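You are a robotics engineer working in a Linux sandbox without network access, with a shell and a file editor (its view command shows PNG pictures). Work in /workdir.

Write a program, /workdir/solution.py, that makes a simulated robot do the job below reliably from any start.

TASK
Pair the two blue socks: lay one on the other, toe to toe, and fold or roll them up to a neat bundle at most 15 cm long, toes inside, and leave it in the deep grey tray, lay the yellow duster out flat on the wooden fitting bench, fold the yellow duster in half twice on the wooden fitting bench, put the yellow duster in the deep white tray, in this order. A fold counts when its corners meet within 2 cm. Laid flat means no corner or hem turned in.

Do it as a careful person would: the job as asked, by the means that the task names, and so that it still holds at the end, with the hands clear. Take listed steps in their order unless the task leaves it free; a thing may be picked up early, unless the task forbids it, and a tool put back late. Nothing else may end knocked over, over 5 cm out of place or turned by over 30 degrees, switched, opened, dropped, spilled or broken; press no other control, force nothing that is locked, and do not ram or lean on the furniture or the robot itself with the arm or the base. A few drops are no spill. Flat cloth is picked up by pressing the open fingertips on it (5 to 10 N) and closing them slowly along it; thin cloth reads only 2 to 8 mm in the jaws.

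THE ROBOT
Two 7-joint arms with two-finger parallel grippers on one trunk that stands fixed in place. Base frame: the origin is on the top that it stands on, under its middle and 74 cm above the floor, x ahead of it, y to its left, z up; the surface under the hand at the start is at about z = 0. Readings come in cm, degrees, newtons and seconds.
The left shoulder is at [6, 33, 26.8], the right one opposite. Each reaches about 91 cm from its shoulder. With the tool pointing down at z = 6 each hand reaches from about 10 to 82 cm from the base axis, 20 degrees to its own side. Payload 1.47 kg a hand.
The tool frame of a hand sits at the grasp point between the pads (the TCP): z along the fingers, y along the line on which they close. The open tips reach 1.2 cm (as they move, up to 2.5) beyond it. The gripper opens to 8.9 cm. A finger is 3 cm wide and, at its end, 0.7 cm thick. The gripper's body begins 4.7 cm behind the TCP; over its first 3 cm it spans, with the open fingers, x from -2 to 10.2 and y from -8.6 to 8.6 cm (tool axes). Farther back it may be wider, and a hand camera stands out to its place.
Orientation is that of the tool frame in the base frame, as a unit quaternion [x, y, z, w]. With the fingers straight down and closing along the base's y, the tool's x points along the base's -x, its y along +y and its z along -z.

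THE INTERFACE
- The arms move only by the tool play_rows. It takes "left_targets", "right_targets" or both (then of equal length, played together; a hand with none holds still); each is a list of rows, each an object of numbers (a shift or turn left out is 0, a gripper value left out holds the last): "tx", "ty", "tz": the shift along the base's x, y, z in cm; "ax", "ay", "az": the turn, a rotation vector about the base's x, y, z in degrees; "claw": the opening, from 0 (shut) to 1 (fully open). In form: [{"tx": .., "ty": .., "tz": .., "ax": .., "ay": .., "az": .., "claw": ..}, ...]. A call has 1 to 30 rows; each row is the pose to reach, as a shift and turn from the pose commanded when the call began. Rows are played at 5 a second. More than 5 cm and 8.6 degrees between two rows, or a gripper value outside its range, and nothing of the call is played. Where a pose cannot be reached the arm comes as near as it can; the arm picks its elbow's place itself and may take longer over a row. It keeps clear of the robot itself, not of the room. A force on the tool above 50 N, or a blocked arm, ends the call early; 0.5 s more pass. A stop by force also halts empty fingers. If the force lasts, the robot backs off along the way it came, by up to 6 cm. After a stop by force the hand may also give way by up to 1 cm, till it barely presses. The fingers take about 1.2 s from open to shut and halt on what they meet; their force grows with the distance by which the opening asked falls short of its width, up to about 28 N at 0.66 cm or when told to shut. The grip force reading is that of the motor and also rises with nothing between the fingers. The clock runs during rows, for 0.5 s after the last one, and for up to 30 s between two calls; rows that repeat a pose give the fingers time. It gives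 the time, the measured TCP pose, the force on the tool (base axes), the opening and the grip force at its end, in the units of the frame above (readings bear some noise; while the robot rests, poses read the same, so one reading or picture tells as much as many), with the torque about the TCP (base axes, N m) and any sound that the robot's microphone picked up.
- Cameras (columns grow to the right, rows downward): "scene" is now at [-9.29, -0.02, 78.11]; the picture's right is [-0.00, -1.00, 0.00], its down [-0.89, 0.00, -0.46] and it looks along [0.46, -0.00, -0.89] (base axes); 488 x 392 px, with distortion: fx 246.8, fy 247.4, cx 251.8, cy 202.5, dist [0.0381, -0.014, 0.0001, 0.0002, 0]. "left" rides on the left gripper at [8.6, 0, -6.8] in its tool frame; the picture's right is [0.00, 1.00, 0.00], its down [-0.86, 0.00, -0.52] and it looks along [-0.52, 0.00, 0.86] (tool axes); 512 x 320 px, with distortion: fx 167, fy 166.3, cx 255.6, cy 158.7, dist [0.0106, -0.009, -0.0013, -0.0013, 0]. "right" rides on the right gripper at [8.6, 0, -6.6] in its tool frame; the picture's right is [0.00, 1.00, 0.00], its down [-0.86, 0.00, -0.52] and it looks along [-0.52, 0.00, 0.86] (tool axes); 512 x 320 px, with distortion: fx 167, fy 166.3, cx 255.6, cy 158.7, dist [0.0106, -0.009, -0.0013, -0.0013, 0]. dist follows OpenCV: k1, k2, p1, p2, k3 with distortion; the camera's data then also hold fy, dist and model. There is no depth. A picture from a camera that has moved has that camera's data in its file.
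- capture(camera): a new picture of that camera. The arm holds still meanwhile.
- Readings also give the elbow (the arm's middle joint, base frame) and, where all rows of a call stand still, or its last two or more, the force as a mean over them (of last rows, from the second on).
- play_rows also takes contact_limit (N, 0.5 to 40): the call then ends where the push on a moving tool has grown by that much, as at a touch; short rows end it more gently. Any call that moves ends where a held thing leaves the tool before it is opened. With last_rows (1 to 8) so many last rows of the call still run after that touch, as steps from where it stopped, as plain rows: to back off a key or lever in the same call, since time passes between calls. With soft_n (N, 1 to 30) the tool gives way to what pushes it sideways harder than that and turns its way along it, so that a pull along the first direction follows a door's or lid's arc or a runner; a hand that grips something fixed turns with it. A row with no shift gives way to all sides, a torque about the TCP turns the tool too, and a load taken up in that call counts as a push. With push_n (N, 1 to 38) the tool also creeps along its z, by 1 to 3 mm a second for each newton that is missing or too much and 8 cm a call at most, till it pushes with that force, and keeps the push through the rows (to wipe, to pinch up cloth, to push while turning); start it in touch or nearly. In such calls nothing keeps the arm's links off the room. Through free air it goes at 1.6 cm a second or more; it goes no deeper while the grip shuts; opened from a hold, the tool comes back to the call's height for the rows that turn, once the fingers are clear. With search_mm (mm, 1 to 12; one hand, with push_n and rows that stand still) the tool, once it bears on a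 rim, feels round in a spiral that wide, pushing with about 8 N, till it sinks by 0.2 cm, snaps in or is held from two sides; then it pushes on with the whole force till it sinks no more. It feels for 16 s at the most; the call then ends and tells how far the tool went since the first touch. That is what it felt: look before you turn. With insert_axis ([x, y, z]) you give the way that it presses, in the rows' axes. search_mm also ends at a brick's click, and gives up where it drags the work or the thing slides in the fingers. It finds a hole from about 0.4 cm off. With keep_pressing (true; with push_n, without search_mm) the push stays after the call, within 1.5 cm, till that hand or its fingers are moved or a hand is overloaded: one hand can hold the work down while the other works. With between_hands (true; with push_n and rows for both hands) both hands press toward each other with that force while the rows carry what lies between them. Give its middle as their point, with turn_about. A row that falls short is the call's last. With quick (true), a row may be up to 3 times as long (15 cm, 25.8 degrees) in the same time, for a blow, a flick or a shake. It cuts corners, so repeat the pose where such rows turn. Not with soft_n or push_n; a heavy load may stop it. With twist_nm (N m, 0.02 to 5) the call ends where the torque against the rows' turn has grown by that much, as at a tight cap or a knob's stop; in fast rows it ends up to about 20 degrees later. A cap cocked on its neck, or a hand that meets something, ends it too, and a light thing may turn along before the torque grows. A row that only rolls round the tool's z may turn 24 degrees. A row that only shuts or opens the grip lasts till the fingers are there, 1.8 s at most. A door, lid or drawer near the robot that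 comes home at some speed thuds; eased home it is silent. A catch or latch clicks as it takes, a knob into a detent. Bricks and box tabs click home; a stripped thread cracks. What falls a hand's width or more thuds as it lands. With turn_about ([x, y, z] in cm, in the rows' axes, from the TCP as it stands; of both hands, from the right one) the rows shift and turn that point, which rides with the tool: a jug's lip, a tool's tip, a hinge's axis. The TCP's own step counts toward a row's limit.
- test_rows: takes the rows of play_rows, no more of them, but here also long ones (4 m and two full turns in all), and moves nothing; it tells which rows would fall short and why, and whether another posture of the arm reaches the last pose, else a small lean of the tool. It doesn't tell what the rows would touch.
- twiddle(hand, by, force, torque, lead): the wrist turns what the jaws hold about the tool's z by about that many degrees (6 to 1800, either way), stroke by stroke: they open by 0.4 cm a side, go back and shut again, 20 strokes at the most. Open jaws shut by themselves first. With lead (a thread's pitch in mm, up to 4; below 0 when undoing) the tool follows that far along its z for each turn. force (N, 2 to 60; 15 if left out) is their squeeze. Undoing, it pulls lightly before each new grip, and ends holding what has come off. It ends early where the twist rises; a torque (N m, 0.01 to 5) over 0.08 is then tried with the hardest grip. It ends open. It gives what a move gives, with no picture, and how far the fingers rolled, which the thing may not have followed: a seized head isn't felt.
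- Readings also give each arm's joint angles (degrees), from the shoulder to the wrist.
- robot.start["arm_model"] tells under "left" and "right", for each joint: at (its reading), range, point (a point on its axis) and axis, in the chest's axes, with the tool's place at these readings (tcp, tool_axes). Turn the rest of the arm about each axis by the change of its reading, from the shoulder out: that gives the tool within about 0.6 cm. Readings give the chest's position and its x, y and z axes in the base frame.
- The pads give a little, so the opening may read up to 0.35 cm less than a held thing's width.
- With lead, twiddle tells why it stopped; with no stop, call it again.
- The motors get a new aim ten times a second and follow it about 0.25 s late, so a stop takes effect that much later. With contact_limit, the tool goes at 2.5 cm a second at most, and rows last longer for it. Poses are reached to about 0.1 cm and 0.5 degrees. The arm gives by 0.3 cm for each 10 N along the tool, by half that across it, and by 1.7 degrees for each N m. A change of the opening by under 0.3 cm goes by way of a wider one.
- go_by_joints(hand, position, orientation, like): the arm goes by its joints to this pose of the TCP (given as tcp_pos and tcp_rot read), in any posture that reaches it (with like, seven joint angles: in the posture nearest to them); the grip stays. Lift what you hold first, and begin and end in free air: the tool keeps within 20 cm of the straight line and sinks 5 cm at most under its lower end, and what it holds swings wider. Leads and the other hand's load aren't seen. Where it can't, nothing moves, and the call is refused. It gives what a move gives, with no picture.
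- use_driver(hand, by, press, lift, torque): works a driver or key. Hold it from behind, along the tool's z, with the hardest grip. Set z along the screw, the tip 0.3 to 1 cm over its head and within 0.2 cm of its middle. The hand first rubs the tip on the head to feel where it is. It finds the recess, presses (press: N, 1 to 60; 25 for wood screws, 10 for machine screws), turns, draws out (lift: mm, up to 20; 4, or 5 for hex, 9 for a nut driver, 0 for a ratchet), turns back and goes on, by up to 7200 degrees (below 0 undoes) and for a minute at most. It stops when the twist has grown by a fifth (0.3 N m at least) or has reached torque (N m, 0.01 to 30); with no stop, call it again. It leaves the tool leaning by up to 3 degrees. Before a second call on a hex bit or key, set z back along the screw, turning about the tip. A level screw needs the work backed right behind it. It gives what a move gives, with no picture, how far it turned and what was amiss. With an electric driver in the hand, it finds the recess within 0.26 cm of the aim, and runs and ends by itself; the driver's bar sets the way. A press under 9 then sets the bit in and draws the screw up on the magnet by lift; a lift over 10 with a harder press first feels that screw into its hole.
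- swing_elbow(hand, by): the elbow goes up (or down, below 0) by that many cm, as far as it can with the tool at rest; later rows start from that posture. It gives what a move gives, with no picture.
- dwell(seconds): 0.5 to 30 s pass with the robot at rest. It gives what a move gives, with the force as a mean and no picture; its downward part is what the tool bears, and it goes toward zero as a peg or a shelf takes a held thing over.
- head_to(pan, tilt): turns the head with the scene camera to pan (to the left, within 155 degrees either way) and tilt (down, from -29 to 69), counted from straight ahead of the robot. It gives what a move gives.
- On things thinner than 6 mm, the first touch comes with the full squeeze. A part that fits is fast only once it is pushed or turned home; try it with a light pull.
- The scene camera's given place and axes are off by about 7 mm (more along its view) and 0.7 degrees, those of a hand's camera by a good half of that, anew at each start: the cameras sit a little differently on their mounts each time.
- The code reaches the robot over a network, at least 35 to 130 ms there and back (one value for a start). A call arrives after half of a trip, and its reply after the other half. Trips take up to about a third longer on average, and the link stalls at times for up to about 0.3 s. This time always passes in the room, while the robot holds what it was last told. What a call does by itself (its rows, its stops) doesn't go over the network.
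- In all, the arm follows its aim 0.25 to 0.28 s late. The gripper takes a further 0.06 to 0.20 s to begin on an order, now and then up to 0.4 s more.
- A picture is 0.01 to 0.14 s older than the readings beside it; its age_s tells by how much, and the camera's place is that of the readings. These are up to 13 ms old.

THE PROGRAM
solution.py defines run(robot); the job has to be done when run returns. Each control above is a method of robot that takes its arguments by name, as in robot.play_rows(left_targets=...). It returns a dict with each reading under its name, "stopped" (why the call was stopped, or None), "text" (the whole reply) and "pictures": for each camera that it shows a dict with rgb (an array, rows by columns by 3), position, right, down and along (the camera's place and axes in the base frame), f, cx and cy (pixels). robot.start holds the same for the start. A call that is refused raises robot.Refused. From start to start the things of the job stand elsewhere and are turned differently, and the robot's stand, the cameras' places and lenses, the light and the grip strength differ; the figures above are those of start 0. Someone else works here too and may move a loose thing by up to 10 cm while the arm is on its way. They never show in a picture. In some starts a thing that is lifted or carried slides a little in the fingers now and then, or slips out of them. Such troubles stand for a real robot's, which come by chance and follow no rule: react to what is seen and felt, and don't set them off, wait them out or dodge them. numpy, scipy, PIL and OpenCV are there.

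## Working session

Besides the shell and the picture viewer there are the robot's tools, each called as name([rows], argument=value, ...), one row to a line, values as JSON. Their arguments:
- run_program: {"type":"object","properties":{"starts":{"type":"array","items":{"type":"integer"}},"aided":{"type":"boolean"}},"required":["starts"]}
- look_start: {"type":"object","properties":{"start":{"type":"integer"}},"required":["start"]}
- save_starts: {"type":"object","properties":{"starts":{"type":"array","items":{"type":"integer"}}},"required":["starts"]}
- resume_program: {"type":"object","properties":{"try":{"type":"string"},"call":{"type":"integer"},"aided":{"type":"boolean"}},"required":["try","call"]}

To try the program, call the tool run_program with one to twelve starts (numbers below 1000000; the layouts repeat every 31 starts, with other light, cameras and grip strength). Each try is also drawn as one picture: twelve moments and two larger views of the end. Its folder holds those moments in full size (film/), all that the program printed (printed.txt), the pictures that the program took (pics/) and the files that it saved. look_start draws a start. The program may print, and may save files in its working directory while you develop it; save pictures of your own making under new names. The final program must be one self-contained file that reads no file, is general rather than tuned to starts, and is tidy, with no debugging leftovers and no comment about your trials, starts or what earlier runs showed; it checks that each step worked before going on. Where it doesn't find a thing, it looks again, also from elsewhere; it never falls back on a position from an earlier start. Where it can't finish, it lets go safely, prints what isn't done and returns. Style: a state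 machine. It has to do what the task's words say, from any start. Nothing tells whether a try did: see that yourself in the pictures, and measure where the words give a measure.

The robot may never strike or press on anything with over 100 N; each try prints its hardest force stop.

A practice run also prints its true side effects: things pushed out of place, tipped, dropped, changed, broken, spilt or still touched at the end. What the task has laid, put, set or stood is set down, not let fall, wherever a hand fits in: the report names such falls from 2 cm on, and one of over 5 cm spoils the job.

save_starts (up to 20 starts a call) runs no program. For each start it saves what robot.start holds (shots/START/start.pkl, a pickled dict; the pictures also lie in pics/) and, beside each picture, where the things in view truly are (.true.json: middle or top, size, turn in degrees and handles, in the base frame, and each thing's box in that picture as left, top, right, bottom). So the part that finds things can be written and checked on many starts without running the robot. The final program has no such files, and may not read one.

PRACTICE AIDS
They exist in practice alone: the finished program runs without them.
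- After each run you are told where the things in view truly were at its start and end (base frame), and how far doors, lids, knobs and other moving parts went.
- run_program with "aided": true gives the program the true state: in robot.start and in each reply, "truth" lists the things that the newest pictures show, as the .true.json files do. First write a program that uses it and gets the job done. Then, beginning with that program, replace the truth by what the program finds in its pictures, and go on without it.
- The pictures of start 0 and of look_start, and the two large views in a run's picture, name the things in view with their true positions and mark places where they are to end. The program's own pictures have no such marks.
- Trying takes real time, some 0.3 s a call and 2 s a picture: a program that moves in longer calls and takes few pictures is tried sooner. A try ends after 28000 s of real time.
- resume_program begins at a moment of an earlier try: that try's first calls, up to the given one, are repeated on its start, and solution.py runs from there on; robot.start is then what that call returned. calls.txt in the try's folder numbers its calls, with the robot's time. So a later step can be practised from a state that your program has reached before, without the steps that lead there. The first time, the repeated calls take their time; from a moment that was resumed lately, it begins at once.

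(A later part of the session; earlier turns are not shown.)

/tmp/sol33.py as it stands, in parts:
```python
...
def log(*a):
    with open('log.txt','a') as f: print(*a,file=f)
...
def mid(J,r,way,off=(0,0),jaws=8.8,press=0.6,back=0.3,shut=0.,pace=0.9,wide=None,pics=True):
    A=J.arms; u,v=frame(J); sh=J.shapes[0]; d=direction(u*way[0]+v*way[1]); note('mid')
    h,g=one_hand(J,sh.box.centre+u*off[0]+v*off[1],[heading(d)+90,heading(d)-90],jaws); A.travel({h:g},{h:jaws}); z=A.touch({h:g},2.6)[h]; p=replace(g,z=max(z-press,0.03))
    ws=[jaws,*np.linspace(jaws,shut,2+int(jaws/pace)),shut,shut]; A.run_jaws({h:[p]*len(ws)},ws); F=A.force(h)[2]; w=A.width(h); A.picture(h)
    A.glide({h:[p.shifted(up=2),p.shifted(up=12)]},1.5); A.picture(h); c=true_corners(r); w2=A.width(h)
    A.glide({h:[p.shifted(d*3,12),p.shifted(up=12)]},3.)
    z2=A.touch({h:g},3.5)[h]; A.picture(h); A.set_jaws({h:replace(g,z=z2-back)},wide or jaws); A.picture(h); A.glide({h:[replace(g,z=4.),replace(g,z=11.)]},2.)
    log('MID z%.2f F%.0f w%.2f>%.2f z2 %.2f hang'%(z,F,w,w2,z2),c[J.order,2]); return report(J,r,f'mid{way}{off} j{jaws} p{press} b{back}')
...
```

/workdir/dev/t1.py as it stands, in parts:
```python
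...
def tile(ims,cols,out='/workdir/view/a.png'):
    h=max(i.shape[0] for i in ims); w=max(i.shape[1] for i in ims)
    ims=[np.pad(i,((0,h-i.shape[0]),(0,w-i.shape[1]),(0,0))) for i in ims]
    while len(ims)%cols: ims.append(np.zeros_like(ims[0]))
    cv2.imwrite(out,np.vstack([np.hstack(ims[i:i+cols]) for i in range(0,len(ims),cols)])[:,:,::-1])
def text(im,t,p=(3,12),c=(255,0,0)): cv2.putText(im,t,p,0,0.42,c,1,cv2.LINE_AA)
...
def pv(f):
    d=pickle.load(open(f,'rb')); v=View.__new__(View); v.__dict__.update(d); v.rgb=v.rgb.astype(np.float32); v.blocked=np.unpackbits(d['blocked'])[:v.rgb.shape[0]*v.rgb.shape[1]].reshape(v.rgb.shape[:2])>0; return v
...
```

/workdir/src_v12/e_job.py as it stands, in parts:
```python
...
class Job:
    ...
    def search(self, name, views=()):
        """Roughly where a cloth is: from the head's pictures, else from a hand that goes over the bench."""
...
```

View /workdir/runs/040_start594/film.png

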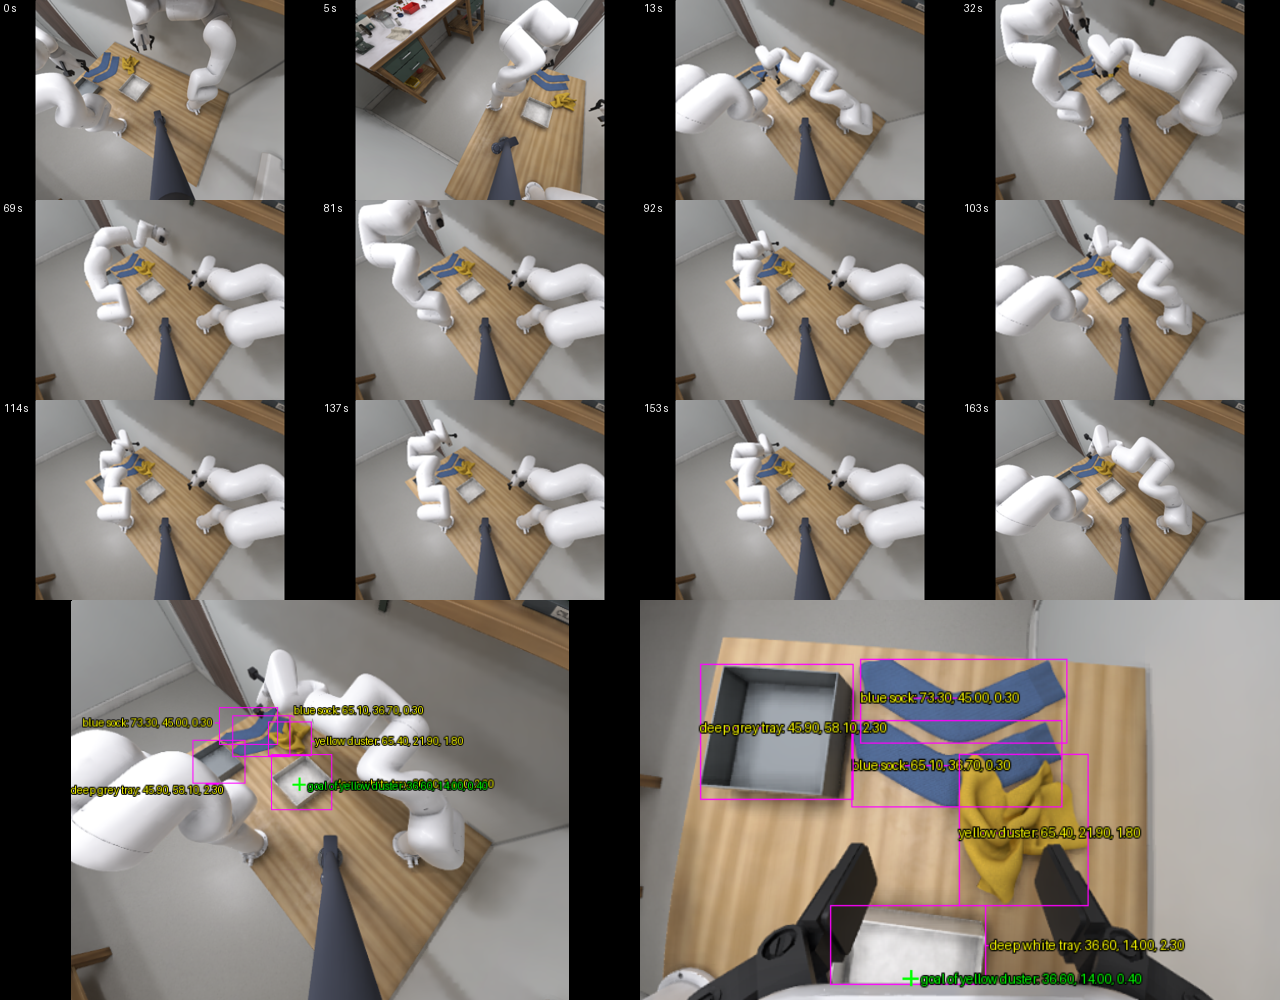

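```bash
cd /workdir && grep -vE "like|^CPU" runs/040_start594/log.txt | cut -c1-200 | sed -n 1,110p | grep -v "T blue"
```

```text
start 594 Wed Dec 23 01:38:29 2026
VAR {}
== survey
[1] head_to  r2 t1.7  
[2] capture  r2 t  scene
     T yell [[77.2, 12.9, 1.5], [69.1, 5.9, 0.3], [54.4, 18.4, 0.5], [76.2, 19.2, 1.5]] top 5.6 open 0.3
[3] head_to  r2 t4.5  
[4] capture  r2 t  scene
     T yell [[77.2, 12.9, 1.5], [69.1, 5.9, 0.3], [54.4, 18.4, 0.5], [76.2, 19.2, 1.5]] top 5.6 open 0.3
[5] head_to  r2 t6.4  
[6] capture  r1 t  scene
     T yell [[77.2, 12.9, 1.5], [69.1, 5.9, 0.3], [54.4, 18.4, 0.5], [76.2, 19.2, 1.5]] top 5.6 open 0.3
[7] go_by_joints  r6 t10.7   l [20.52,58.11,12.22] F[0.8,0.3,0.0] w8.87 g0.0 E[2,26,55] J[-60,-27,0,161,0,46,0] M[0.03,-0.01,0.01]
[8] go_by_joints  r3 t13.1   r [40.53,26.69,13.44] F[-0.2,0.3,1.1] w8.88 g0.1 E[16,-8,39] J[75,56,-32,53,27,77,-89] M[-0.03,-0.01,-0.02]
[9] go_by_joints  r3 t15.3   r [58.9,-2.62,13.42] F[-0.1,1.2,0.3] w8.88 g0.1 E[19,-15,46] J[62,40,-43,87,29,65,-95] M[0.0,0.01,0.0]
[10] go_by_joints  r3 t18.6   r [34.05,-25.44,12.24] F[0.7,0.1,0.5] w8.88 g0.1 E[-5,-23,53] J[153,36,-135,159,31,52,-24] M[0.01,0.0,0.02]
[11] go_by_joints  r4 t22.4   l [39.41,54.33,27.52] F[0.1,-0.2,0.5] w8.87 g0.0 E[0,30,56] J[-29,-24,0,136,-8,57,34] M[0.01,0.01,-0.01]
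[12] go_by_joints  r1 t23.2   r [34.04,-25.43,12.24] F[-0.4,0.0,0.7] w8.88 g0.2 E[-5,-23,53] J[153,36,-135,159,31,52,-24] M[-0.04,0.02,0.04]
[13] capture  r1 t  left
     T yell [[77.2, 12.9, 1.5], [69.1, 5.9, 0.3], [54.4, 18.4, 0.5], [76.2, 19.2, 1.5]] top 5.6 open 0.3
[14] go_by_joints  r3 t25.9   l [20.55,58.12,12.26] F[0.9,-0.4,0.1] w8.87 g0.0 E[2,25,55] J[-60,-27,0,161,0,46,-1] M[-0.06,0.01,-0.01]
[15] go_by_joints  r3 t28.1   r [33.19,13.17,27.6] F[-0.3,-0.5,-0.1] w8.88 g0.1 E[2,-22,54] J[134,21,-80,105,12,63,42] M[0.01,0.02,0.01]
[16] capture  r1 t  right
     T yell [[77.2, 12.9, 1.5], [69.1, 5.9, 0.3], [54.4, 18.4, 0.5], [76.2, 19.2, 1.5]] top 5.6 open 0.3
ROOM [-0.14  0.93] [('grey', 0.3), ('white', 0.3)]
== inspect_socks0
[17] go_by_joints  r5 t31.8   l [65.08,32.94,35.55] F[-0.6,-0.2,0.4] w8.87 g0.1 E[19,32,53] J[4,17,1,77,-11,79,55] M[0.03,0.0,0.02]
[18] go_by_joints  r3 t33.9   r [34.05,-25.54,12.23] F[0.3,0.2,-0.6] w8.88 g0.1 E[-5,-23,53] J[153,36,-136,160,31,52,-24] M[0.01,-0.03,-0.01]
[19] capture  r1 t  left
     T yell [[77.2, 12.9, 1.5], [69.1, 5.9, 0.3], [54.4, 18.4, 0.5], [76.2, 19.2, 1.5]] top 5.6 open 0.3
SEEN [(315, [37.3, 15.4], 37.5), (311, [37.3, 15.1], 37.5)]
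== draw_sock
[20] play_rows 1 r3 t36.7   l [65.11,32.94,35.53] F[-0.3,-1.2,0.6] w3.05 g0.0 E[19,32,53] J[4,17,1,77,-11,79,55] M[-0.02,0.01,0.0]
[21] go_by_joints  r2 t38.5   l [78.22,28.48,13.44] F[-0.5,0.4,0.2] w3.05 g0.1 E[32,31,42] J[3,50,0,61,-1,59,0] M[0.0,-0.01,0.01]
[22] go_by_joints  r2 t39.3   r [34.06,-25.53,12.23] F[-0.4,0.9,0.5] w8.88 g0.0 E[-5,-23,53] J[152,36,-136,159,31,52,-24] M[0.01,-0.02,-0.02]
[23] capture  r1 t  left
     T yell [[77.2, 12.9, 1.5], [69.1, 5.9, 0.3], [54.4, 18.4, 0.5], [76.2, 19.2, 1.5]] top 5.6 open 0.3
[24] play_rows 4 r3 t40.9   l [78.27,28.22,3.85] F[0.6,0.1,-0.9] w3.05 g0.1 E[34,31,36] J[3,63,1,52,0,60,0] M[0.01,-0.01,-0.01]
[25] play_rows 5 r24 t42.8 stopped in row 5 (left hand): the force on the tool changed by as much as was asked; the c  l [70.66,-0.22,19.42] F[9.0,0.2,-3.5] w0.01 g29.9 E[32,35,42] J[-13,52,42,76,37,4
SETBACK a move was refused: row 1 steps farther than a row can; nothing moved
[26] play_rows 7 r45 t69.4   l [68.48,-5.75,28.1] F[-0.5,-0.1,0.4] w0.01 g29.8 E[30,34,44] J[-10,48,45,75,41,49,0] M[0.01,0.02,0.03]
== inspect_socks0
[27] play_rows 1 r2 t70.3   l [68.24,-5.86,28.02] F[-0.7,-0.4,-0.2] w0.01 g30.3 E[30,35,45] J[-15,46,51,83,49,40,-12] M[-0.04,0.01,0.06]
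[28] go_by_joints  r2 t71.4   l [68.41,-5.71,27.99] F[1.1,-0.5,0.1] w0.01 g30.3 E[29,32,46] J[-6,42,37,82,61,46,-16] M[0.04,0.03,-0.04]
[29] go_by_joints  r2 t72.5   l [68.37,-5.75,28.01] F[1.0,0.2,-0.5] w0.01 g30.2 E[28,29,47] J[4,38,20,81,72,53,-19] M[-0.03,-0.01,-0.02]
[30] go_by_joints  r2 t73.8   l [68.39,-5.66,28.03] F[-0.3,-0.2,0.0] w0.01 g29.5 E[27,27,47] J[17,36,1,81,82,60,-21] M[-0.02,0.0,-0.03]
[31] play_rows 5 r3 t75.5   l [68.18,-5.68,27.74] F[0.6,0.4,-1.2] w0.01 g30.7 E[26,28,48] J[14,33,7,92,104,55,-48] M[-0.01,0.01,-0.01]
[32] go_by_joints  r5 t78.0   l [42.9,33.34,29.97] F[0.3,0.0,0.0] w0.01 g30.0 E[2,22,54] J[-52,-30,41,126,20,79,-14] M[0.01,0.01,-0.01]
[33] go_by_joints  r4 t80.1   l [65.07,34.85,35.49] F[0.1,1.2,-0.9] w0.01 g30.0 E[19,32,53] J[2,17,0,77,-10,78,55] M[-0.01,0.06,0.01]
[34] go_by_joints  r1 t80.9   r [34.03,-25.52,12.18] F[0.4,0.1,0.1] w8.88 g0.0 E[-5,-23,53] J[152,36,-135,160,31,52,-24] M[-0.01,0.01,0.0]
[35] capture  r2 t  left
     T yell [[77.0, 26.2, 0.6], [72.2, 11.9, 0.3], [54.1, 17.7, 0.3], [68.3, 35.1, 0.6]] top 5.5 open 0.38
SEEN [(313, [37.3, 15.3], 37.4), (166, [22.1, 10.0], 22.8), (90, [13.4, 7.9], 14.5)]
== lay_out_sock
[36] play_rows 1 r10 t86.9   l [65.08,34.89,35.52] F[0.0,0.6,-0.2] w0.01 g29.9 E[19,33,53] J[2,17,0,78,-11,78,55] M[-0.01,0.0,-0.01]
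[37] go_by_joints  r7 t90.0   l [86.57,38.4,13.16] F[0.8,-0.2,-0.5] w0.01 g30.0 E[33,35,39] J[-4,56,1,61,0,31,-64] M[0.05,0.04,0.01]
[38] go_by_joints  r1 t90.8   r [34.03,-25.53,12.18] F[0.0,0.4,-0.3] w8.88 g0.1 E[-5,-23,53] J[152,36,-135,160,31,52,-24] M[-0.02,0.03,-0.02]
[39] capture  r1 t  left
     T yell [[77.0, 26.2, 0.6], [72.2, 11.9, 0.3], [54.1, 17.7, 0.3], [68.3, 35.1, 0.6]] top 5.5 open 0.38
[40] play_rows 3 r2 t92.2   l [86.64,38.21,4.98] F[-0.1,-0.4,-0.4] w0.01 g30.7 E[35,35,33] J[-4,68,1,49,-1,37,-64] M[0.01,-0.04,0.0]
[41] play_rows 8 r3 t93.4   l [86.72,38.23,4.53] F[1.1,-0.4,-0.9] w0.01 g30.3 E[36,35,27] J[-4,79,1,28,-1,52,-64] M[0.0,0.0,0.01]
SETBACK the left hand fell short
== inspect_socks0
[42] play_rows 2 r4 t95.3   l [86.47,38.14,13.21] F[0.5,0.2,0.0] w0.01 g29.3 E[34,35,36] J[-4,61,1,50,-1,43,-64] M[-0.04,0.0,0.05]
[43] go_by_joints  r4 t97.4   l [51.84,59.53,13.42] F[0.4,-0.4,-0.7] w0.01 g30.3 E[18,40,53] J[-29,17,-1,111,0,52,-32] M[0.02,0.01,-0.02]
[44] go_by_joints  r6 t99.9   l [20.58,58.11,13.46] F[0.3,-0.5,0.5] w0.01 g29.5 E[1,25,55] J[-60,-29,0,160,0,48,0] M[0.02,0.05,0.02]
[45] go_by_joints  r5 t102.6   r [57.07,26.05,25.48] F[0.9,0.2,-1.0] w8.88 g0.0 E[16,-11,45] J[73,45,-36,71,38,37,-20] M[0.01,0.05,-0.03]
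[46] capture  r1 t  right
     T yell [[77.0, 26.2, 0.6], [72.2, 11.9, 0.3], [54.1, 17.7, 0.3], [68.3, 35.1, 0.6]] top 5.5 open 0.38
SEEN [(313, [37.2, 15.4], 37.4), (166, [22.5, 9.8], 23.1), (89, [13.2, 7.9], 14.3)]
== lay_out_sock
[47] go_by_joints  r6 t106.0   r [33.97,-25.46,12.23] F[-0.8,0.1,-0.3] w8.88 g0.0 E[-5,-23,53] J[153,36,-136,160,32,52,-25] M[0.0,0.0,-0.02]
[48] go_by_joints  r5 t108.5   l [51.8,59.49,13.41] F[-0.3,0.7,-0.1] w0.01 g30.0 E[18,40,53] J[-32,17,2,111,-1,52,-32] M[-0.01,0.0,-0.02]
[49] go_by_joints  r5 t111.0   l [86.74,38.34,13.08] F[1.0,1.4,-0.3] w0.01 g29.8 E[33,35,39] J[-4,56,0,61,0,31,-66] M[-0.03,0.03,0.01]
[50] capture  r1 t  left
     T yell [[77.0, 26.2, 0.6], [72.2, 11.9, 0.3], [54.1, 17.7, 0.3], [68.3, 35.1, 0.6]] top 5.5 open 0.38
[51] play_rows 3 r4 t113.0   l [86.62,38.23,4.93] F[0.2,0.3,0.0] w0.01 g29.8 E[34,35,35] J[-4,64,0,61,0,23,-65] M[-0.04,0.04,-0.01]
[52] play_rows 8 r3 t114.4   l [86.94,38.26,3.99] F[-0.7,-0.2,-0.9] w0.01 g30.3 E[36,35,26] J[-4,82,0,24,0,52,-65] M[-0.01,0.02,-0.04]
SETBACK the left hand fell short
== inspect_socks0
[53] play_rows 3 r3 t116.2   l [86.74,38.29,13.34] F[0.1,-0.6,0.7] w0.01 g30.5 E[34,35,36] J[-4,61,0,49,0,43,-65] M[0.01,0.0,0.01]
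[54] go_by_joints  r5 t118.9   l [51.96,59.51,13.46] F[-0.1,-0.2,0.0] w0.01 g30.2 E[18,40,53] J[-29,17,-1,111,0,52,-33] M[-0.04,0.01,0.0]
[55] go_by_joints  r4 t120.8   l [20.51,58.1,13.43] F[-0.9,0.7,0.4] w0.01 g30.1 E[1,25,55] J[-60,-28,0,160,0,48,0] M[-0.05,-0.07,-0.01]
[56] go_by_joints  r6 t123.5   r [56.93,25.89,25.52] F[-0.5,-0.6,0.6] w8.88 g0.1 E[16,-12,45] J[73,44,-36,72,37,36,-19] M[0.0,-0.01,-0.01]
[57] capture  r1 t  right
     T yell [[77.0, 26.2, 0.6], [72.2, 11.9, 0.3], [54.1, 17.7, 0.3], [68.3, 35.1, 0.6]] top 5.5 open 0.38
```

```bash
cd /workdir && grep -B14 -A12 "SETBACK" runs/040_start617/log.txt | grep -v "T blue" | cut -c1-230; grep -E "^     T yell|^== " runs/040_start602/log.txt | tail -32 | cut -c1-150
```

```text
CPU 0.8
R fold S m2.3 u 1.5,-0.3,1.3 v -0.0,-1.5,-0.2 z 0.5,1.2,2.4,2.0 top 3.7 size 15.7,15.5 area 227
== stow_duster
[209] play_rows 1 r2 t361.6   l [25.56,31.13,27.52] F[0.6,-0.6,0.9] w7.87 g0.1 E[-17,42,44] J[22,-65,-1,156,-13,86,76] M[0.02,0.04,-0.01]
[210] go_by_joints  r3 t364.6   l [48.95,-13.74,12.57] F[-0.5,0.0,-0.8] w7.87 g0.1 E[21,17,47] J[46,38,1,81,-1,61,83] M[0.06,0.0,-0.02]
     like [47, 38, 0, 81, 0, 62, 83]
[211] capture  r1 t  left
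     T yell [[50.8, -16.0, 2.0], [50.9, -16.2, 1.2], [51.2, -14.7, 0.5], [49.8, -14.2, 2.4]] top 3.7 open 0.28
[212] play_rows 3 r1 t366.2   l [48.84,-14.01,5.51] F[-0.1,-0.4,0.3] w7.87 g0.1 E[23,16,44] J[47,43,1,83,-1,53,83] M[0.02,-0.01,0.05]
[213] play_rows 11 r6 t368.6 stopped in row 9 (left hand): the force on the tool changed by as much as was asked; the c  l [48.88,-14.07,3.02] F[0.0,-0.3,2.0] w7.92 g0.6 E[23,15,43] J[47,46,1,83,-1,51,83] M[0.07,0.07,-0.02]
[214] play_rows 4 r4 t370.0   l [48.89,-14.06,2.2] F[-0.5,0.2,5.6] w7.99 g1.7 E[24,13,40] J[48,54,0,70,-2,65,84] M[0.07,0.09,-0.02]
[215] play_rows 22 r15 t374.3 stopped in row 16 (left hand): the arm was blocked (hand on something outside); the comman  l [47.31,-12.02,3.34] F[0.8,-1.1,2.3] w1.97 g2.4 E[25,12,36] J[48,62,0,51,-2,88,84] M[0.01,-0.02,0.04]
SETBACK stopped in row 16 (left hand): the arm was blocked (hand on something outside); the commanded pose is now the measured one
[216] play_rows 2 r7 t376.1   l [46.82,-11.53,4.01] F[0.0,-0.2,1.1] w1.2 g20.1 E[22,15,44] J[48,44,0,85,-3,58,85] M[0.1,0.08,-0.03]
[217] play_rows 6 r12 t379.1   l [46.83,-11.66,3.86] F[0.5,0.1,-0.1] w4.6 g0.1 E[22,15,44] J[49,43,0,85,-3,58,85] M[0.0,-0.01,-0.02]
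[218] play_rows 4 r6 t380.5   l [46.99,-11.46,11.86] F[-0.5,-0.8,-0.8] w4.6 g0.1 E[21,17,47] J[49,37,0,82,-3,67,84] M[-0.02,0.01,-0.01]
== inspect_duster3
[219] go_by_joints  r3 t383.4   l [41.81,42.48,13.39] F[-0.3,0.2,0.2] w4.6 g0.1 E[6,33,57] J[-14,-11,0,145,0,46,43] M[0.0,0.0,-0.01]
     like [-15, -11, 0, 145, 0, 46, 42]
[220] go_by_joints  r3 t385.9   l [20.57,58.14,13.32] F[-0.2,0.6,0.5] w4.6 g0.0 E[2,25,55] J[-60,-28,0,160,0,48,0] M[-0.02,0.02,0.0]
     like [-60, -28, 0, 160, 0, 48, 0]
[221] go_by_joints  r3 t387.4   r [37.91,-8.89,27.56] F[0.7,-0.2,-0.1] w8.88 g0.1 E[-5,-29,55] J[-2,-30,36,135,15,59,15] M[-0.01,0.03,-0.01]
     like [-3, -31, 37, 135, 16, 59, 14]
[222] capture  r1 t  right
== inspect_duster0
     T yell [[53.8, 35.5, 1.3], [53.4, 31.1, 0.3], [33.8, 22.2, 0.5], [33.6, 42.9, 0.3]] top 3.7 open 0.52
== spread_duster
     T yell [[53.8, 35.5, 1.3], [53.4, 31.1, 0.3], [33.8, 22.2, 0.5], [33.6, 42.9, 0.3]] top 3.7 open 0.52
     T yell [[53.8, 35.5, 1.3], [53.4, 31.1, 0.3], [33.8, 22.2, 0.5], [33.6, 42.9, 0.3]] top 3.7 open 0.52
== inspect_duster0
     T yell [[30.4, 24.9, 0.3], [51.2, 6.6, 0.3], [34.9, -3.9, 0.2], [17.3, 9.2, 0.3]] top 2.6 open 0.79
== spread_duster
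     T yell [[30.4, 24.9, 0.3], [51.2, 6.6, 0.3], [34.9, -3.9, 0.2], [17.3, 9.2, 0.3]] top 2.6 open 0.79
     T yell [[30.4, 24.9, 0.3], [51.2, 6.6, 0.3], [34.9, -3.9, 0.2], [17.3, 9.2, 0.3]] top 2.6 open 0.79
== inspect_duster0
     T yell [[60.0, 40.4, 0.3], [60.0, 13.2, 0.3], [30.7, 13.0, 0.4], [30.6, 40.7, 0.3]] top 0.8 open 1.0
== fold_in_half
     T yell [[60.0, 40.4, 0.3], [60.0, 13.2, 0.3], [30.7, 13.0, 0.4], [30.6, 40.7, 0.3]] top 0.8 open 1.0
     T yell [[60.0, 40.4, 0.3], [60.0, 13.2, 0.3], [30.7, 13.0, 0.4], [30.6, 40.7, 0.3]] top 0.8 open 1.0
     T yell [[60.0, 40.4, 0.3], [60.0, 13.2, 0.3], [30.7, 13.0, 0.4], [30.6, 40.7, 0.3]] top 0.8 open 1.0
     T yell [[60.0, 40.4, 0.3], [60.0, 13.2, 0.3], [30.7, 13.0, 0.4], [30.6, 40.7, 0.3]] top 0.8 open 1.0
== inspect_duster1
     T yell [[60.3, 40.5, 0.3], [60.5, 13.5, 0.3], [53.8, 14.7, 1.8], [57.7, 41.6, 4.1]] top 4.1 open 0.49
== fold_in_quarter
     T yell [[60.3, 40.5, 0.3], [60.5, 13.5, 0.3], [53.8, 14.7, 1.8], [57.7, 41.6, 4.1]] top 4.1 open 0.49
     T yell [[60.3, 40.5, 0.3], [60.5, 13.5, 0.3], [53.8, 14.7, 1.8], [57.7, 41.6, 4.1]] top 4.1 open 0.49
     T yell [[60.3, 40.5, 0.3], [60.5, 13.5, 0.3], [53.8, 14.7, 1.8], [57.7, 41.6, 4.1]] top 4.1 open 0.49
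== inspect_duster2
     T yell [[60.4, 40.5, 0.3], [60.4, 41.7, 2.5], [61.5, 42.1, 1.6], [60.9, 41.9, 0.8]] top 4.1 open 0.27
     T yell [[60.4, 40.5, 0.3], [60.4, 41.7, 2.5], [61.5, 42.1, 1.6], [60.9, 41.9, 0.8]] top 4.1 open 0.27
== stow_duster
     T yell [[60.4, 40.5, 0.3], [60.4, 41.7, 2.5], [61.5, 42.1, 1.6], [60.9, 41.9, 0.8]] top 4.1 open 0.27
     T yell [[-0.7, 45.7, 22.4], [-1.9, 46.2, 27.4], [-1.1, 46.2, 23.7], [-1.4, 46.5, 23.0]] top 27.4 open 0.13
== inspect_duster3
     T yell [[12.0, 55.5, 0.7], [12.2, 57.3, 2.9], [12.7, 57.3, 1.1], [12.4, 57.2, 0.7]] top 3.9 open 0.26
     T yell [[12.0, 55.5, 0.7], [12.2, 57.3, 2.9], [12.7, 57.3, 1.1], [12.4, 57.2, 0.7]] top 3.9 open 0.26
```

```bash
cd /workdir && grep -E "^\[(24|25|26)\]" runs/040_start594/log.txt | cut -c1-330; sed -n '24,27p' runs/040_start594/calls.txt | cut -c1-600; ls runs/040_start594; for s in 592 602; do grep -B4 "WOULD" runs/040_start$s/log.txt | cut -c1-200; done; ls runs/040_start602/views | tail -14;  ls runs/040_start592/views | tail -14; cat dev/v_raw.py
```

```text
[24] play_rows 4 r3 t40.9   l [78.27,28.22,3.85] F[0.6,0.1,-0.9] w3.05 g0.1 E[34,31,36] J[3,63,1,52,0,60,0] M[0.01,-0.01,-0.01]
[25] play_rows 5 r24 t42.8 stopped in row 5 (left hand): the force on the tool changed by as much as was asked; the c  l [70.66,-0.22,19.42] F[9.0,0.2,-3.5] w0.01 g29.9 E[32,35,42] J[-13,52,42,76,37,49,1] M[-0.44,0.51,-0.8]
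[26] play_rows 7 r45 t69.4   l [68.48,-5.75,28.1] F[-0.5,-0.1,0.4] w0.01 g29.8 E[30,34,44] J[-10,48,45,75,41,49,0] M[0.01,0.02,0.03]
24 40.9 s play_rows
25 42.8 s play_rows
26 69.4 s play_rows
27 70.3 s play_rows
calls.txt
film
film.png
log.txt
pics
printed.txt
solution.py
views
     T blue [[36.9, 55.2, 1.7], [34.1, 49.4, 1.6], [37.0, 47.4, 0.6], [41.9, 52.1, 0.6]] top 3.9 open 0.37
     T yell [[69.3, 30.3, 0.6], [69.9, 2.8, 1.7], [70.8, 2.3, 0.4], [69.5, 29.3, 0.3]] top 1.7 open 0.51
AX ([63.1, 16.1], 93.2, 5.5, 5.5, 26.6, 14.1)
SEEN [(412, [28.9, 14.9], 31.6)]
R WOULD RESTART [28.86 14.87] 412
     T blue [[2.5, 79.8, 2.6], [5.5, 74.4, 2.1], [8.4, 78.4, 0.6], [7.2, 84.6, 0.9]] top 4.7 open 0.36
     T yell [[60.3, 40.5, 0.3], [60.5, 13.5, 0.3], [53.8, 14.7, 1.8], [57.7, 41.6, 4.1]] top 4.1 open 0.49
AX ([53.2, 28.0], 91.8, 0.9, 0.9, 27.5, 14.6)
SEEN [(397, [30.1, 14.4], 32.1)]
R WOULD RESTART [30.08 14.38] 397
183_left_fold_in_half.pkl
184_right_fold_in_half.pkl
187_left_fold_in_half.pkl
188_right_fold_in_half.pkl
203_left_inspect_duster1.pkl
207_left_fold_in_quarter.pkl
211_left_fold_in_quarter.pkl
214_left_fold_in_quarter.pkl
225_left_inspect_duster2.pkl
228_left_tray.pkl
233_left_stow_duster.pkl
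242_left_stow_duster.pkl
249_left_inspect_duster3.pkl
251_left_tray.pkl
147_left_fold_in_half.pkl
148_right_fold_in_half.pkl
151_left_fold_in_half.pkl
152_right_fold_in_half.pkl
164_right_inspect_duster1.pkl
168_left_fold_in_quarter.pkl
170_left_fold_in_quarter.pkl
173_left_fold_in_quarter.pkl
183_left_inspect_duster2.pkl
185_left_tray.pkl
189_left_stow_duster.pkl
196_left_stow_duster.pkl
202_left_inspect_duster3.pkl
203_left_tray.pkl
exec(open('/workdir/dev/t1.py').read())
import os,re,ast
# v_raw.py cols start...: crops of the raw pictures round the duster
cols=int(sys.argv[1]); ims=[]; run=os.environ.get('R','*'); pats=os.environ.get('P','*check3*').split(); Z=float(os.environ.get('Z',2.5)); W=int(os.environ.get('W',130))
for s in sys.argv[2:]:
  for pat in pats:
    pat,_,k=pat.partition('@'); F=views(s,pat,run)
    for f in ([F[int(k)]] if k and F else F):
        v=pv(f); n=int(os.path.basename(f)[:3]); L=open(os.path.dirname(f)+'/../log.txt').read()
        m=re.search(r'\[%d\] capture.*\n(?:.*T blue.*\n)*\s+T yell (\[\[.*\]\])'%n,L)
        if not m: continue
        c=np.array(ast.literal_eval(m.group(1))); y=is_yellow(v.rgb+4); mid=np.array(np.nonzero(y)[::-1]).mean(1) if os.environ.get('MID') else v.project(c).mean(0)
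        M=np.array([[Z,0,W*Z/2-Z*mid[0]],[0,Z,W*Z/2-Z*mid[1]]]); im=np.clip((cv2.warpAffine(v.rgb,M,(int(W*Z),)*2,flags=cv2.INTER_CUBIC)-40)*1.4,0,255).astype(np.uint8)
        for p in v.project(c): cv2.circle(im,tuple((M@[*p,1]).astype(int).tolist()),2,(255,0,0),-1)
        text(im,f'{s} {n}'); ims.append(im)
tile(ims,cols)
```

```bash
cd /workdir && R=040 P='*inspect_duster1* *quarter*@0 *quarter*@1' Z=1.7 W=250 MID=1 python dev/v_raw.py 3 592 602; grep -E "^\[(18[5-9]|19[0-9])\]" runs/040_start602/log.txt | cut -c1-330 | sed 's/ E\[[^]]*\]//g; s/ M\[[^]]*\]//g; s/stopped in row \([0-9]*\).*the c /stop\1/'
```

```text
[185] go_by_joints  r4 t353.8   l [32.38,39.49,13.24] F[0.5,0.0,0.0] w5.3 g0.0 J[-12,-33,-2,163,-2,50,-102]
[186] go_by_joints  r3 t355.7   r [32.38,14.41,13.24] F[-0.9,-0.7,-0.3] w5.24 g0.1 J[60,20,1,108,-1,52,150]
[187] capture  r1 t  left
[188] capture  r1 t  right
[189] play_rows 4 r3 t357.3   l [32.68,39.53,3.61] F[0.3,0.4,0.9] w5.3 g0.0 J[-11,-12,-3,168,-2,24,-101] r [32.63,14.03,3.51] F[0.8,0.1,-0.4] w5.24 g0.0 J[59,29,1,112,-1,39,150]
[190] play_rows 4 r6 t358.8 stop4 l [32.73,39.55,2.63] F[0.0,-0.3,1.5] w5.3 g0.2 J[-11,-9,-3,168,-2,21,-101]
[191] play_rows 4 r6 t360.3 stopped in row 4 (right hand): the force on the tool changed by as much as was asked; the   r [32.61,14.06,2.64] F[0.1,0.3,1.8] w5.26 g0.1 J[60,30,1,112,-1,38,150]
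[192] play_rows 2 r5 t361.3   l [32.73,39.63,2.47] F[-0.2,-0.8,4.6] w5.31 g1.2 J[-11,-9,-3,170,-1,18,-102] r [32.55,14.05,2.5] F[0.4,-0.1,5.3] w5.26 g0.8 J[61,30,0,113,-2,36,152]
[193] play_rows 17 r21 t365.7   l [34.84,39.61,2.73] F[-1.2,1.0,5.8] w1.03 g27.7 J[-9,-8,-4,168,2,14,-105] r [34.64,14.07,2.74] F[-0.1,0.0,6.2] w0.99 g28.4 J[62,30,-3,112,-6,35,154]
[194] play_rows 14 r20 t369.8   l [56.06,40.9,4.23] F[0.7,-0.9,0.4] w1.03 g27.9 J[-8,23,-1,120,1,36,-99] r [55.47,15.5,4.3] F[-0.2,-0.3,-0.1] w0.48 g27.3 J[46,58,-2,59,2,63,133]
[195] play_rows 6 r31 t377.4   l [56.06,40.92,4.14] F[-0.5,0.0,0.3] w4.48 g0.0 J[-8,23,-1,120,1,37,-99] r [55.44,15.56,4.09] F[0.4,0.0,0.0] w4.51 g0.1 J[46,59,-2,58,2,63,133]
[196] play_rows 4 r5 t379.0   l [55.96,40.95,12.13] F[-0.1,-0.4,0.6] w4.48 g0.0 J[-8,14,-1,118,0,48,-99] r [55.37,15.52,12.17] F[-0.5,0.3,1.0] w4.51 g0.0 J[46,54,-2,54,2,73,133]
[197] play_rows 1 r2 t380.4   l [56.02,40.97,12.16] F[-0.1,-0.1,0.2] w8.89 g0.0 J[-8,14,-1,117,0,48,-99]
[198] go_by_joints  r6 t384.0   l [20.53,58.13,12.21] F[-0.1,0.6,-0.5] w8.89 g0.1 J[-60,-26,-1,161,0,46,0]
[199] go_by_joints  r4 t386.5   r [40.58,26.66,13.44] F[1.0,-0.2,-0.8] w4.51 g0.1 J[76,56,-33,53,28,77,45]
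```

View /workdir/view/a.png

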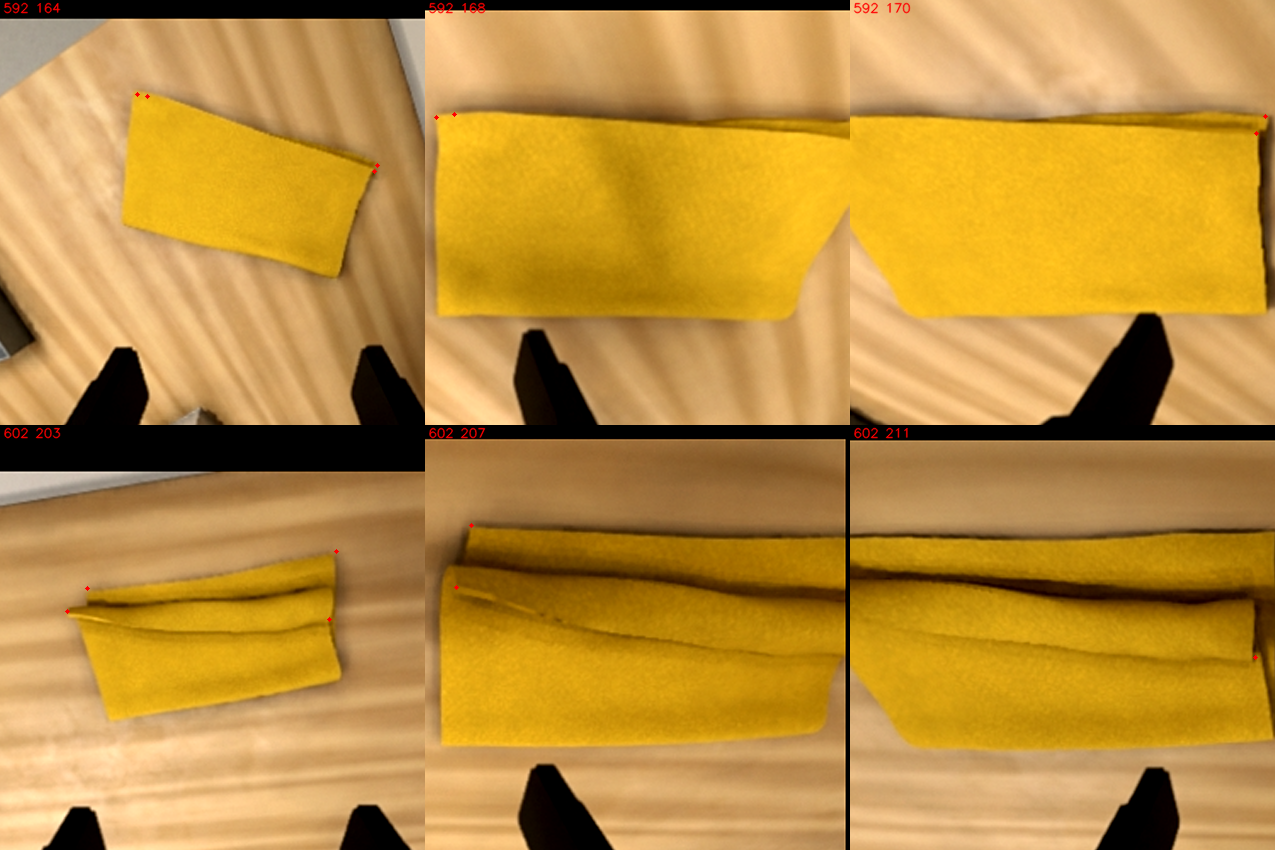

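```bash
cd /workdir && for d in runs/040_start*; do echo "${d##*start} $(awk '/^== /{n=$2} /^SEEN/{if(n~/socks[1-4]/)printf "%s %s | ", substr(n,14), substr($0,6)}' $d/log.txt)"; done; cat dev/v_socks.py | head -20; python - <<'E'
import glob,re,ast,numpy as np
for k in '123':
    out=[]
    for d in sorted(glob.glob('/workdir/runs/0[34][089]_start*')):
        if d.split('/')[-1][:3] not in('038','039','040'): continue
        L=open(d+'/log.txt').read()
        m=re.search(r'== inspect_duster%s\n(?:(?!== ).*\n)*?AX (.*)\nSEEN (.*)'%k,L)
        if not m: continue
        ax=ast.literal_eval(m.group(1)); s=ast.literal_eval(m.group(2))[0]; n=min(int(k),2)
        along=abs(((ax[1]-ax[3]+90)%180)-90)<45; e=np.array(s[1] if along else s[1][::-1]); out.append([*(e-np.array([ax[5],ax[4]/n])),s[0]/np.prod(s[1])])
    o=np.array(out); print(k,len(o),o.mean(0).round(2),o.std(0).round(2),o.min(0).round(2),o.max(0).round(2))
E
```

```text
591 1 [(324, [36.6, 15.1], 36.7)] | 2 [(198, [23.9, 10.5], 23.9)] | 3 [(114, [11.9, 10.7], 14.0)] | 4 [(121, [12.5, 11.4], 14.2)] | 
592 1 [(344, [36.8, 15.9], 37.3)] | 2 [(213, [23.8, 10.7], 23.9)] | 3 [(120, [12.8, 11.1], 14.3)] | 4 [(131, [13.1, 11.5], 15.1)] | 
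594 
599 1 [(318, [36.6, 15.0], 36.8)] | 2 [(196, [24.0, 10.6], 24.0)] | 3 [(111, [12.1, 10.3], 13.9)] | 4 [(125, [12.3, 11.2], 15.0)] | 
601 1 [(323, [36.8, 15.1], 37.0)] | 2 [(192, [23.4, 10.3], 23.5)] | 3 [(112, [12.5, 10.3], 13.8)] | 4 [(121, [12.8, 10.8], 14.1)] | 
602 1 [(319, [36.5, 15.2], 36.6)] | 2 [(195, [24.1, 10.5], 24.1)] | 3 [(111, [12.5, 10.3], 13.7)] | 4 [(123, [12.1, 11.2], 14.6)] | 
606 1 [(318, [36.5, 15.3], 36.8)] | 2 [(191, [23.8, 10.1], 23.8)] | 3 [(111, [12.1, 10.6], 13.9)] | 4 [(128, [12.8, 11.2], 14.9)] | 
607 1 [(323, [36.9, 15.2], 37.0)] | 2 [(198, [24.1, 10.3], 24.1)] | 3 [(114, [12.4, 10.5], 14.0)] | 4 [(123, [12.3, 11.5], 14.2)] | 
610 1 [(314, [36.5, 15.1], 36.7)] | 2 [(191, [23.7, 10.1], 23.8)] | 3 [(118, [12.4, 10.8], 14.1)] | 4 [(122, [12.9, 11.2], 14.2)] | 
612 1 [(332, [36.9, 15.7], 36.8)] | 2 [(199, [23.7, 10.8], 23.7)] | 3 [(112, [11.7, 10.6], 14.1)] | 4 [(119, [11.4, 11.3], 14.0)] | 
617 1 [(327, [36.6, 15.0], 36.7)] | 2 [(198, [23.8, 10.6], 23.9)] | 3 [(113, [12.1, 10.5], 14.1)] | 4 [(121, [12.2, 11.1], 14.5)] | 
619 1 [(317, [37.0, 15.2], 37.2)] | 2 [(193, [23.7, 10.2], 24.0)] | 3 [(108, [12.2, 10.1], 13.9)] | 4 [(125, [13.4, 11.0], 14.5)] | 
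exec(open('/workdir/dev/t1.py').read())
import os,re
# v_socks.py cols pattern starts...: overview pictures of the socks with true marks
def truth_after(f,key='blue'):
    d=os.path.dirname(os.path.dirname(f)); n=int(os.path.basename(f)[:3]); out=[]; on=False
    for line in open(d+'/log.txt'):
        if line.startswith('['): on=line.startswith(f'[{n}] ')
        elif on and line.startswith('     T '+key): out.append(np.array(json.loads(line[12:line.index(' top')])))
    return out
if __name__=='__main__':
  cols=int(sys.argv[1]); ims=[]; half=float(os.environ.get('H',14)); key=os.environ.get('K','blue')
  for s in sys.argv[3:]:
    for f in sum([views(s,p,os.environ.get('R','*')) for p in sys.argv[2].split(',')],[]):
        v=pv(f); b=os.path.basename(f)[:-4].split('_')
        if b[1]=='scene' or v.position[2]<30: continue
        sh=cloth_in(v,is_blue if key=='blue' else is_yellow,v.position[:2])
        if not sh or norm(sh[0].centre-v.position[:2])>26: continue
        im,px=top(v,sh[0].box.centre,half,z=1.5 if key=='blue' else 0.5,cell=half/125); im=np.clip(im*(1.5 if key=='blue' else 1.0),0,255).astype(np.uint8)
        for k,c in enumerate(truth_after(f,key)):
            for j,p in enumerate(c): cv2.circle(im,px(p),3,[(255,0,0),(0,255,0),(255,255,0) if key=='blue' else (0,0,255),(255,255,0) if key=='blue' else (0,0,0)][j],1 if k else -1)
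1 35 [0.49 1.47 0.96] [0.22 0.46 0.01] [-0.2   0.6   0.92] [0.9  2.6  0.98]
2 35 [1.34 1.85 0.94] [0.63 0.43 0.02] [0.5  0.7  0.88] [3.   2.8  0.97]
3 23 [1.47 1.68 0.92] [0.77 0.47 0.02] [0.3  0.5  0.87] [3.   2.3  0.95]
```

```bash
cd /workdir && cat > dev/v_end.py <<'E'
exec(open('/workdir/dev/t1.py').read())
import os
# v_end.py RUN pattern colour cols: raw crops round the cloth in the matching views
run,pat,col,cols=sys.argv[1:5]; ims=[]; Z=float(os.environ.get('Z',2.6)); W=int(os.environ.get('W',120))
for d in sorted(glob.glob(f'/workdir/runs/{run}_start*')):
    F=sorted(glob.glob(d+'/views/'+pat))
    if not F: continue
    v=pv(F[-1]); m=(is_yellow if col=='y' else is_blue)(v.rgb+4); lab,n=ndimage.label(ndimage.binary_opening(m,iterations=2)); k=np.bincount(lab[lab>0]).argmax(); mid=np.array(np.nonzero(lab==k)[::-1]).mean(1)
    M=np.array([[Z,0,W*Z/2-Z*mid[0]],[0,Z,W*Z/2-Z*mid[1]]]); im=np.clip(cv2.warpAffine(v.rgb,M,(int(W*Z),)*2,flags=cv2.INTER_CUBIC)*(1.5 if col=='b' else 1),0,255).astype(np.uint8); text(im,d[-4:]); ims.append(im)
tile(ims,int(cols))
E
python dev/v_end.py 040 '*inspect_socks4*' b 4; cp view/a.png view/b.png; python dev/v_end.py 040 '*inspect_duster3*' y 4
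```

```text
(no output)
```

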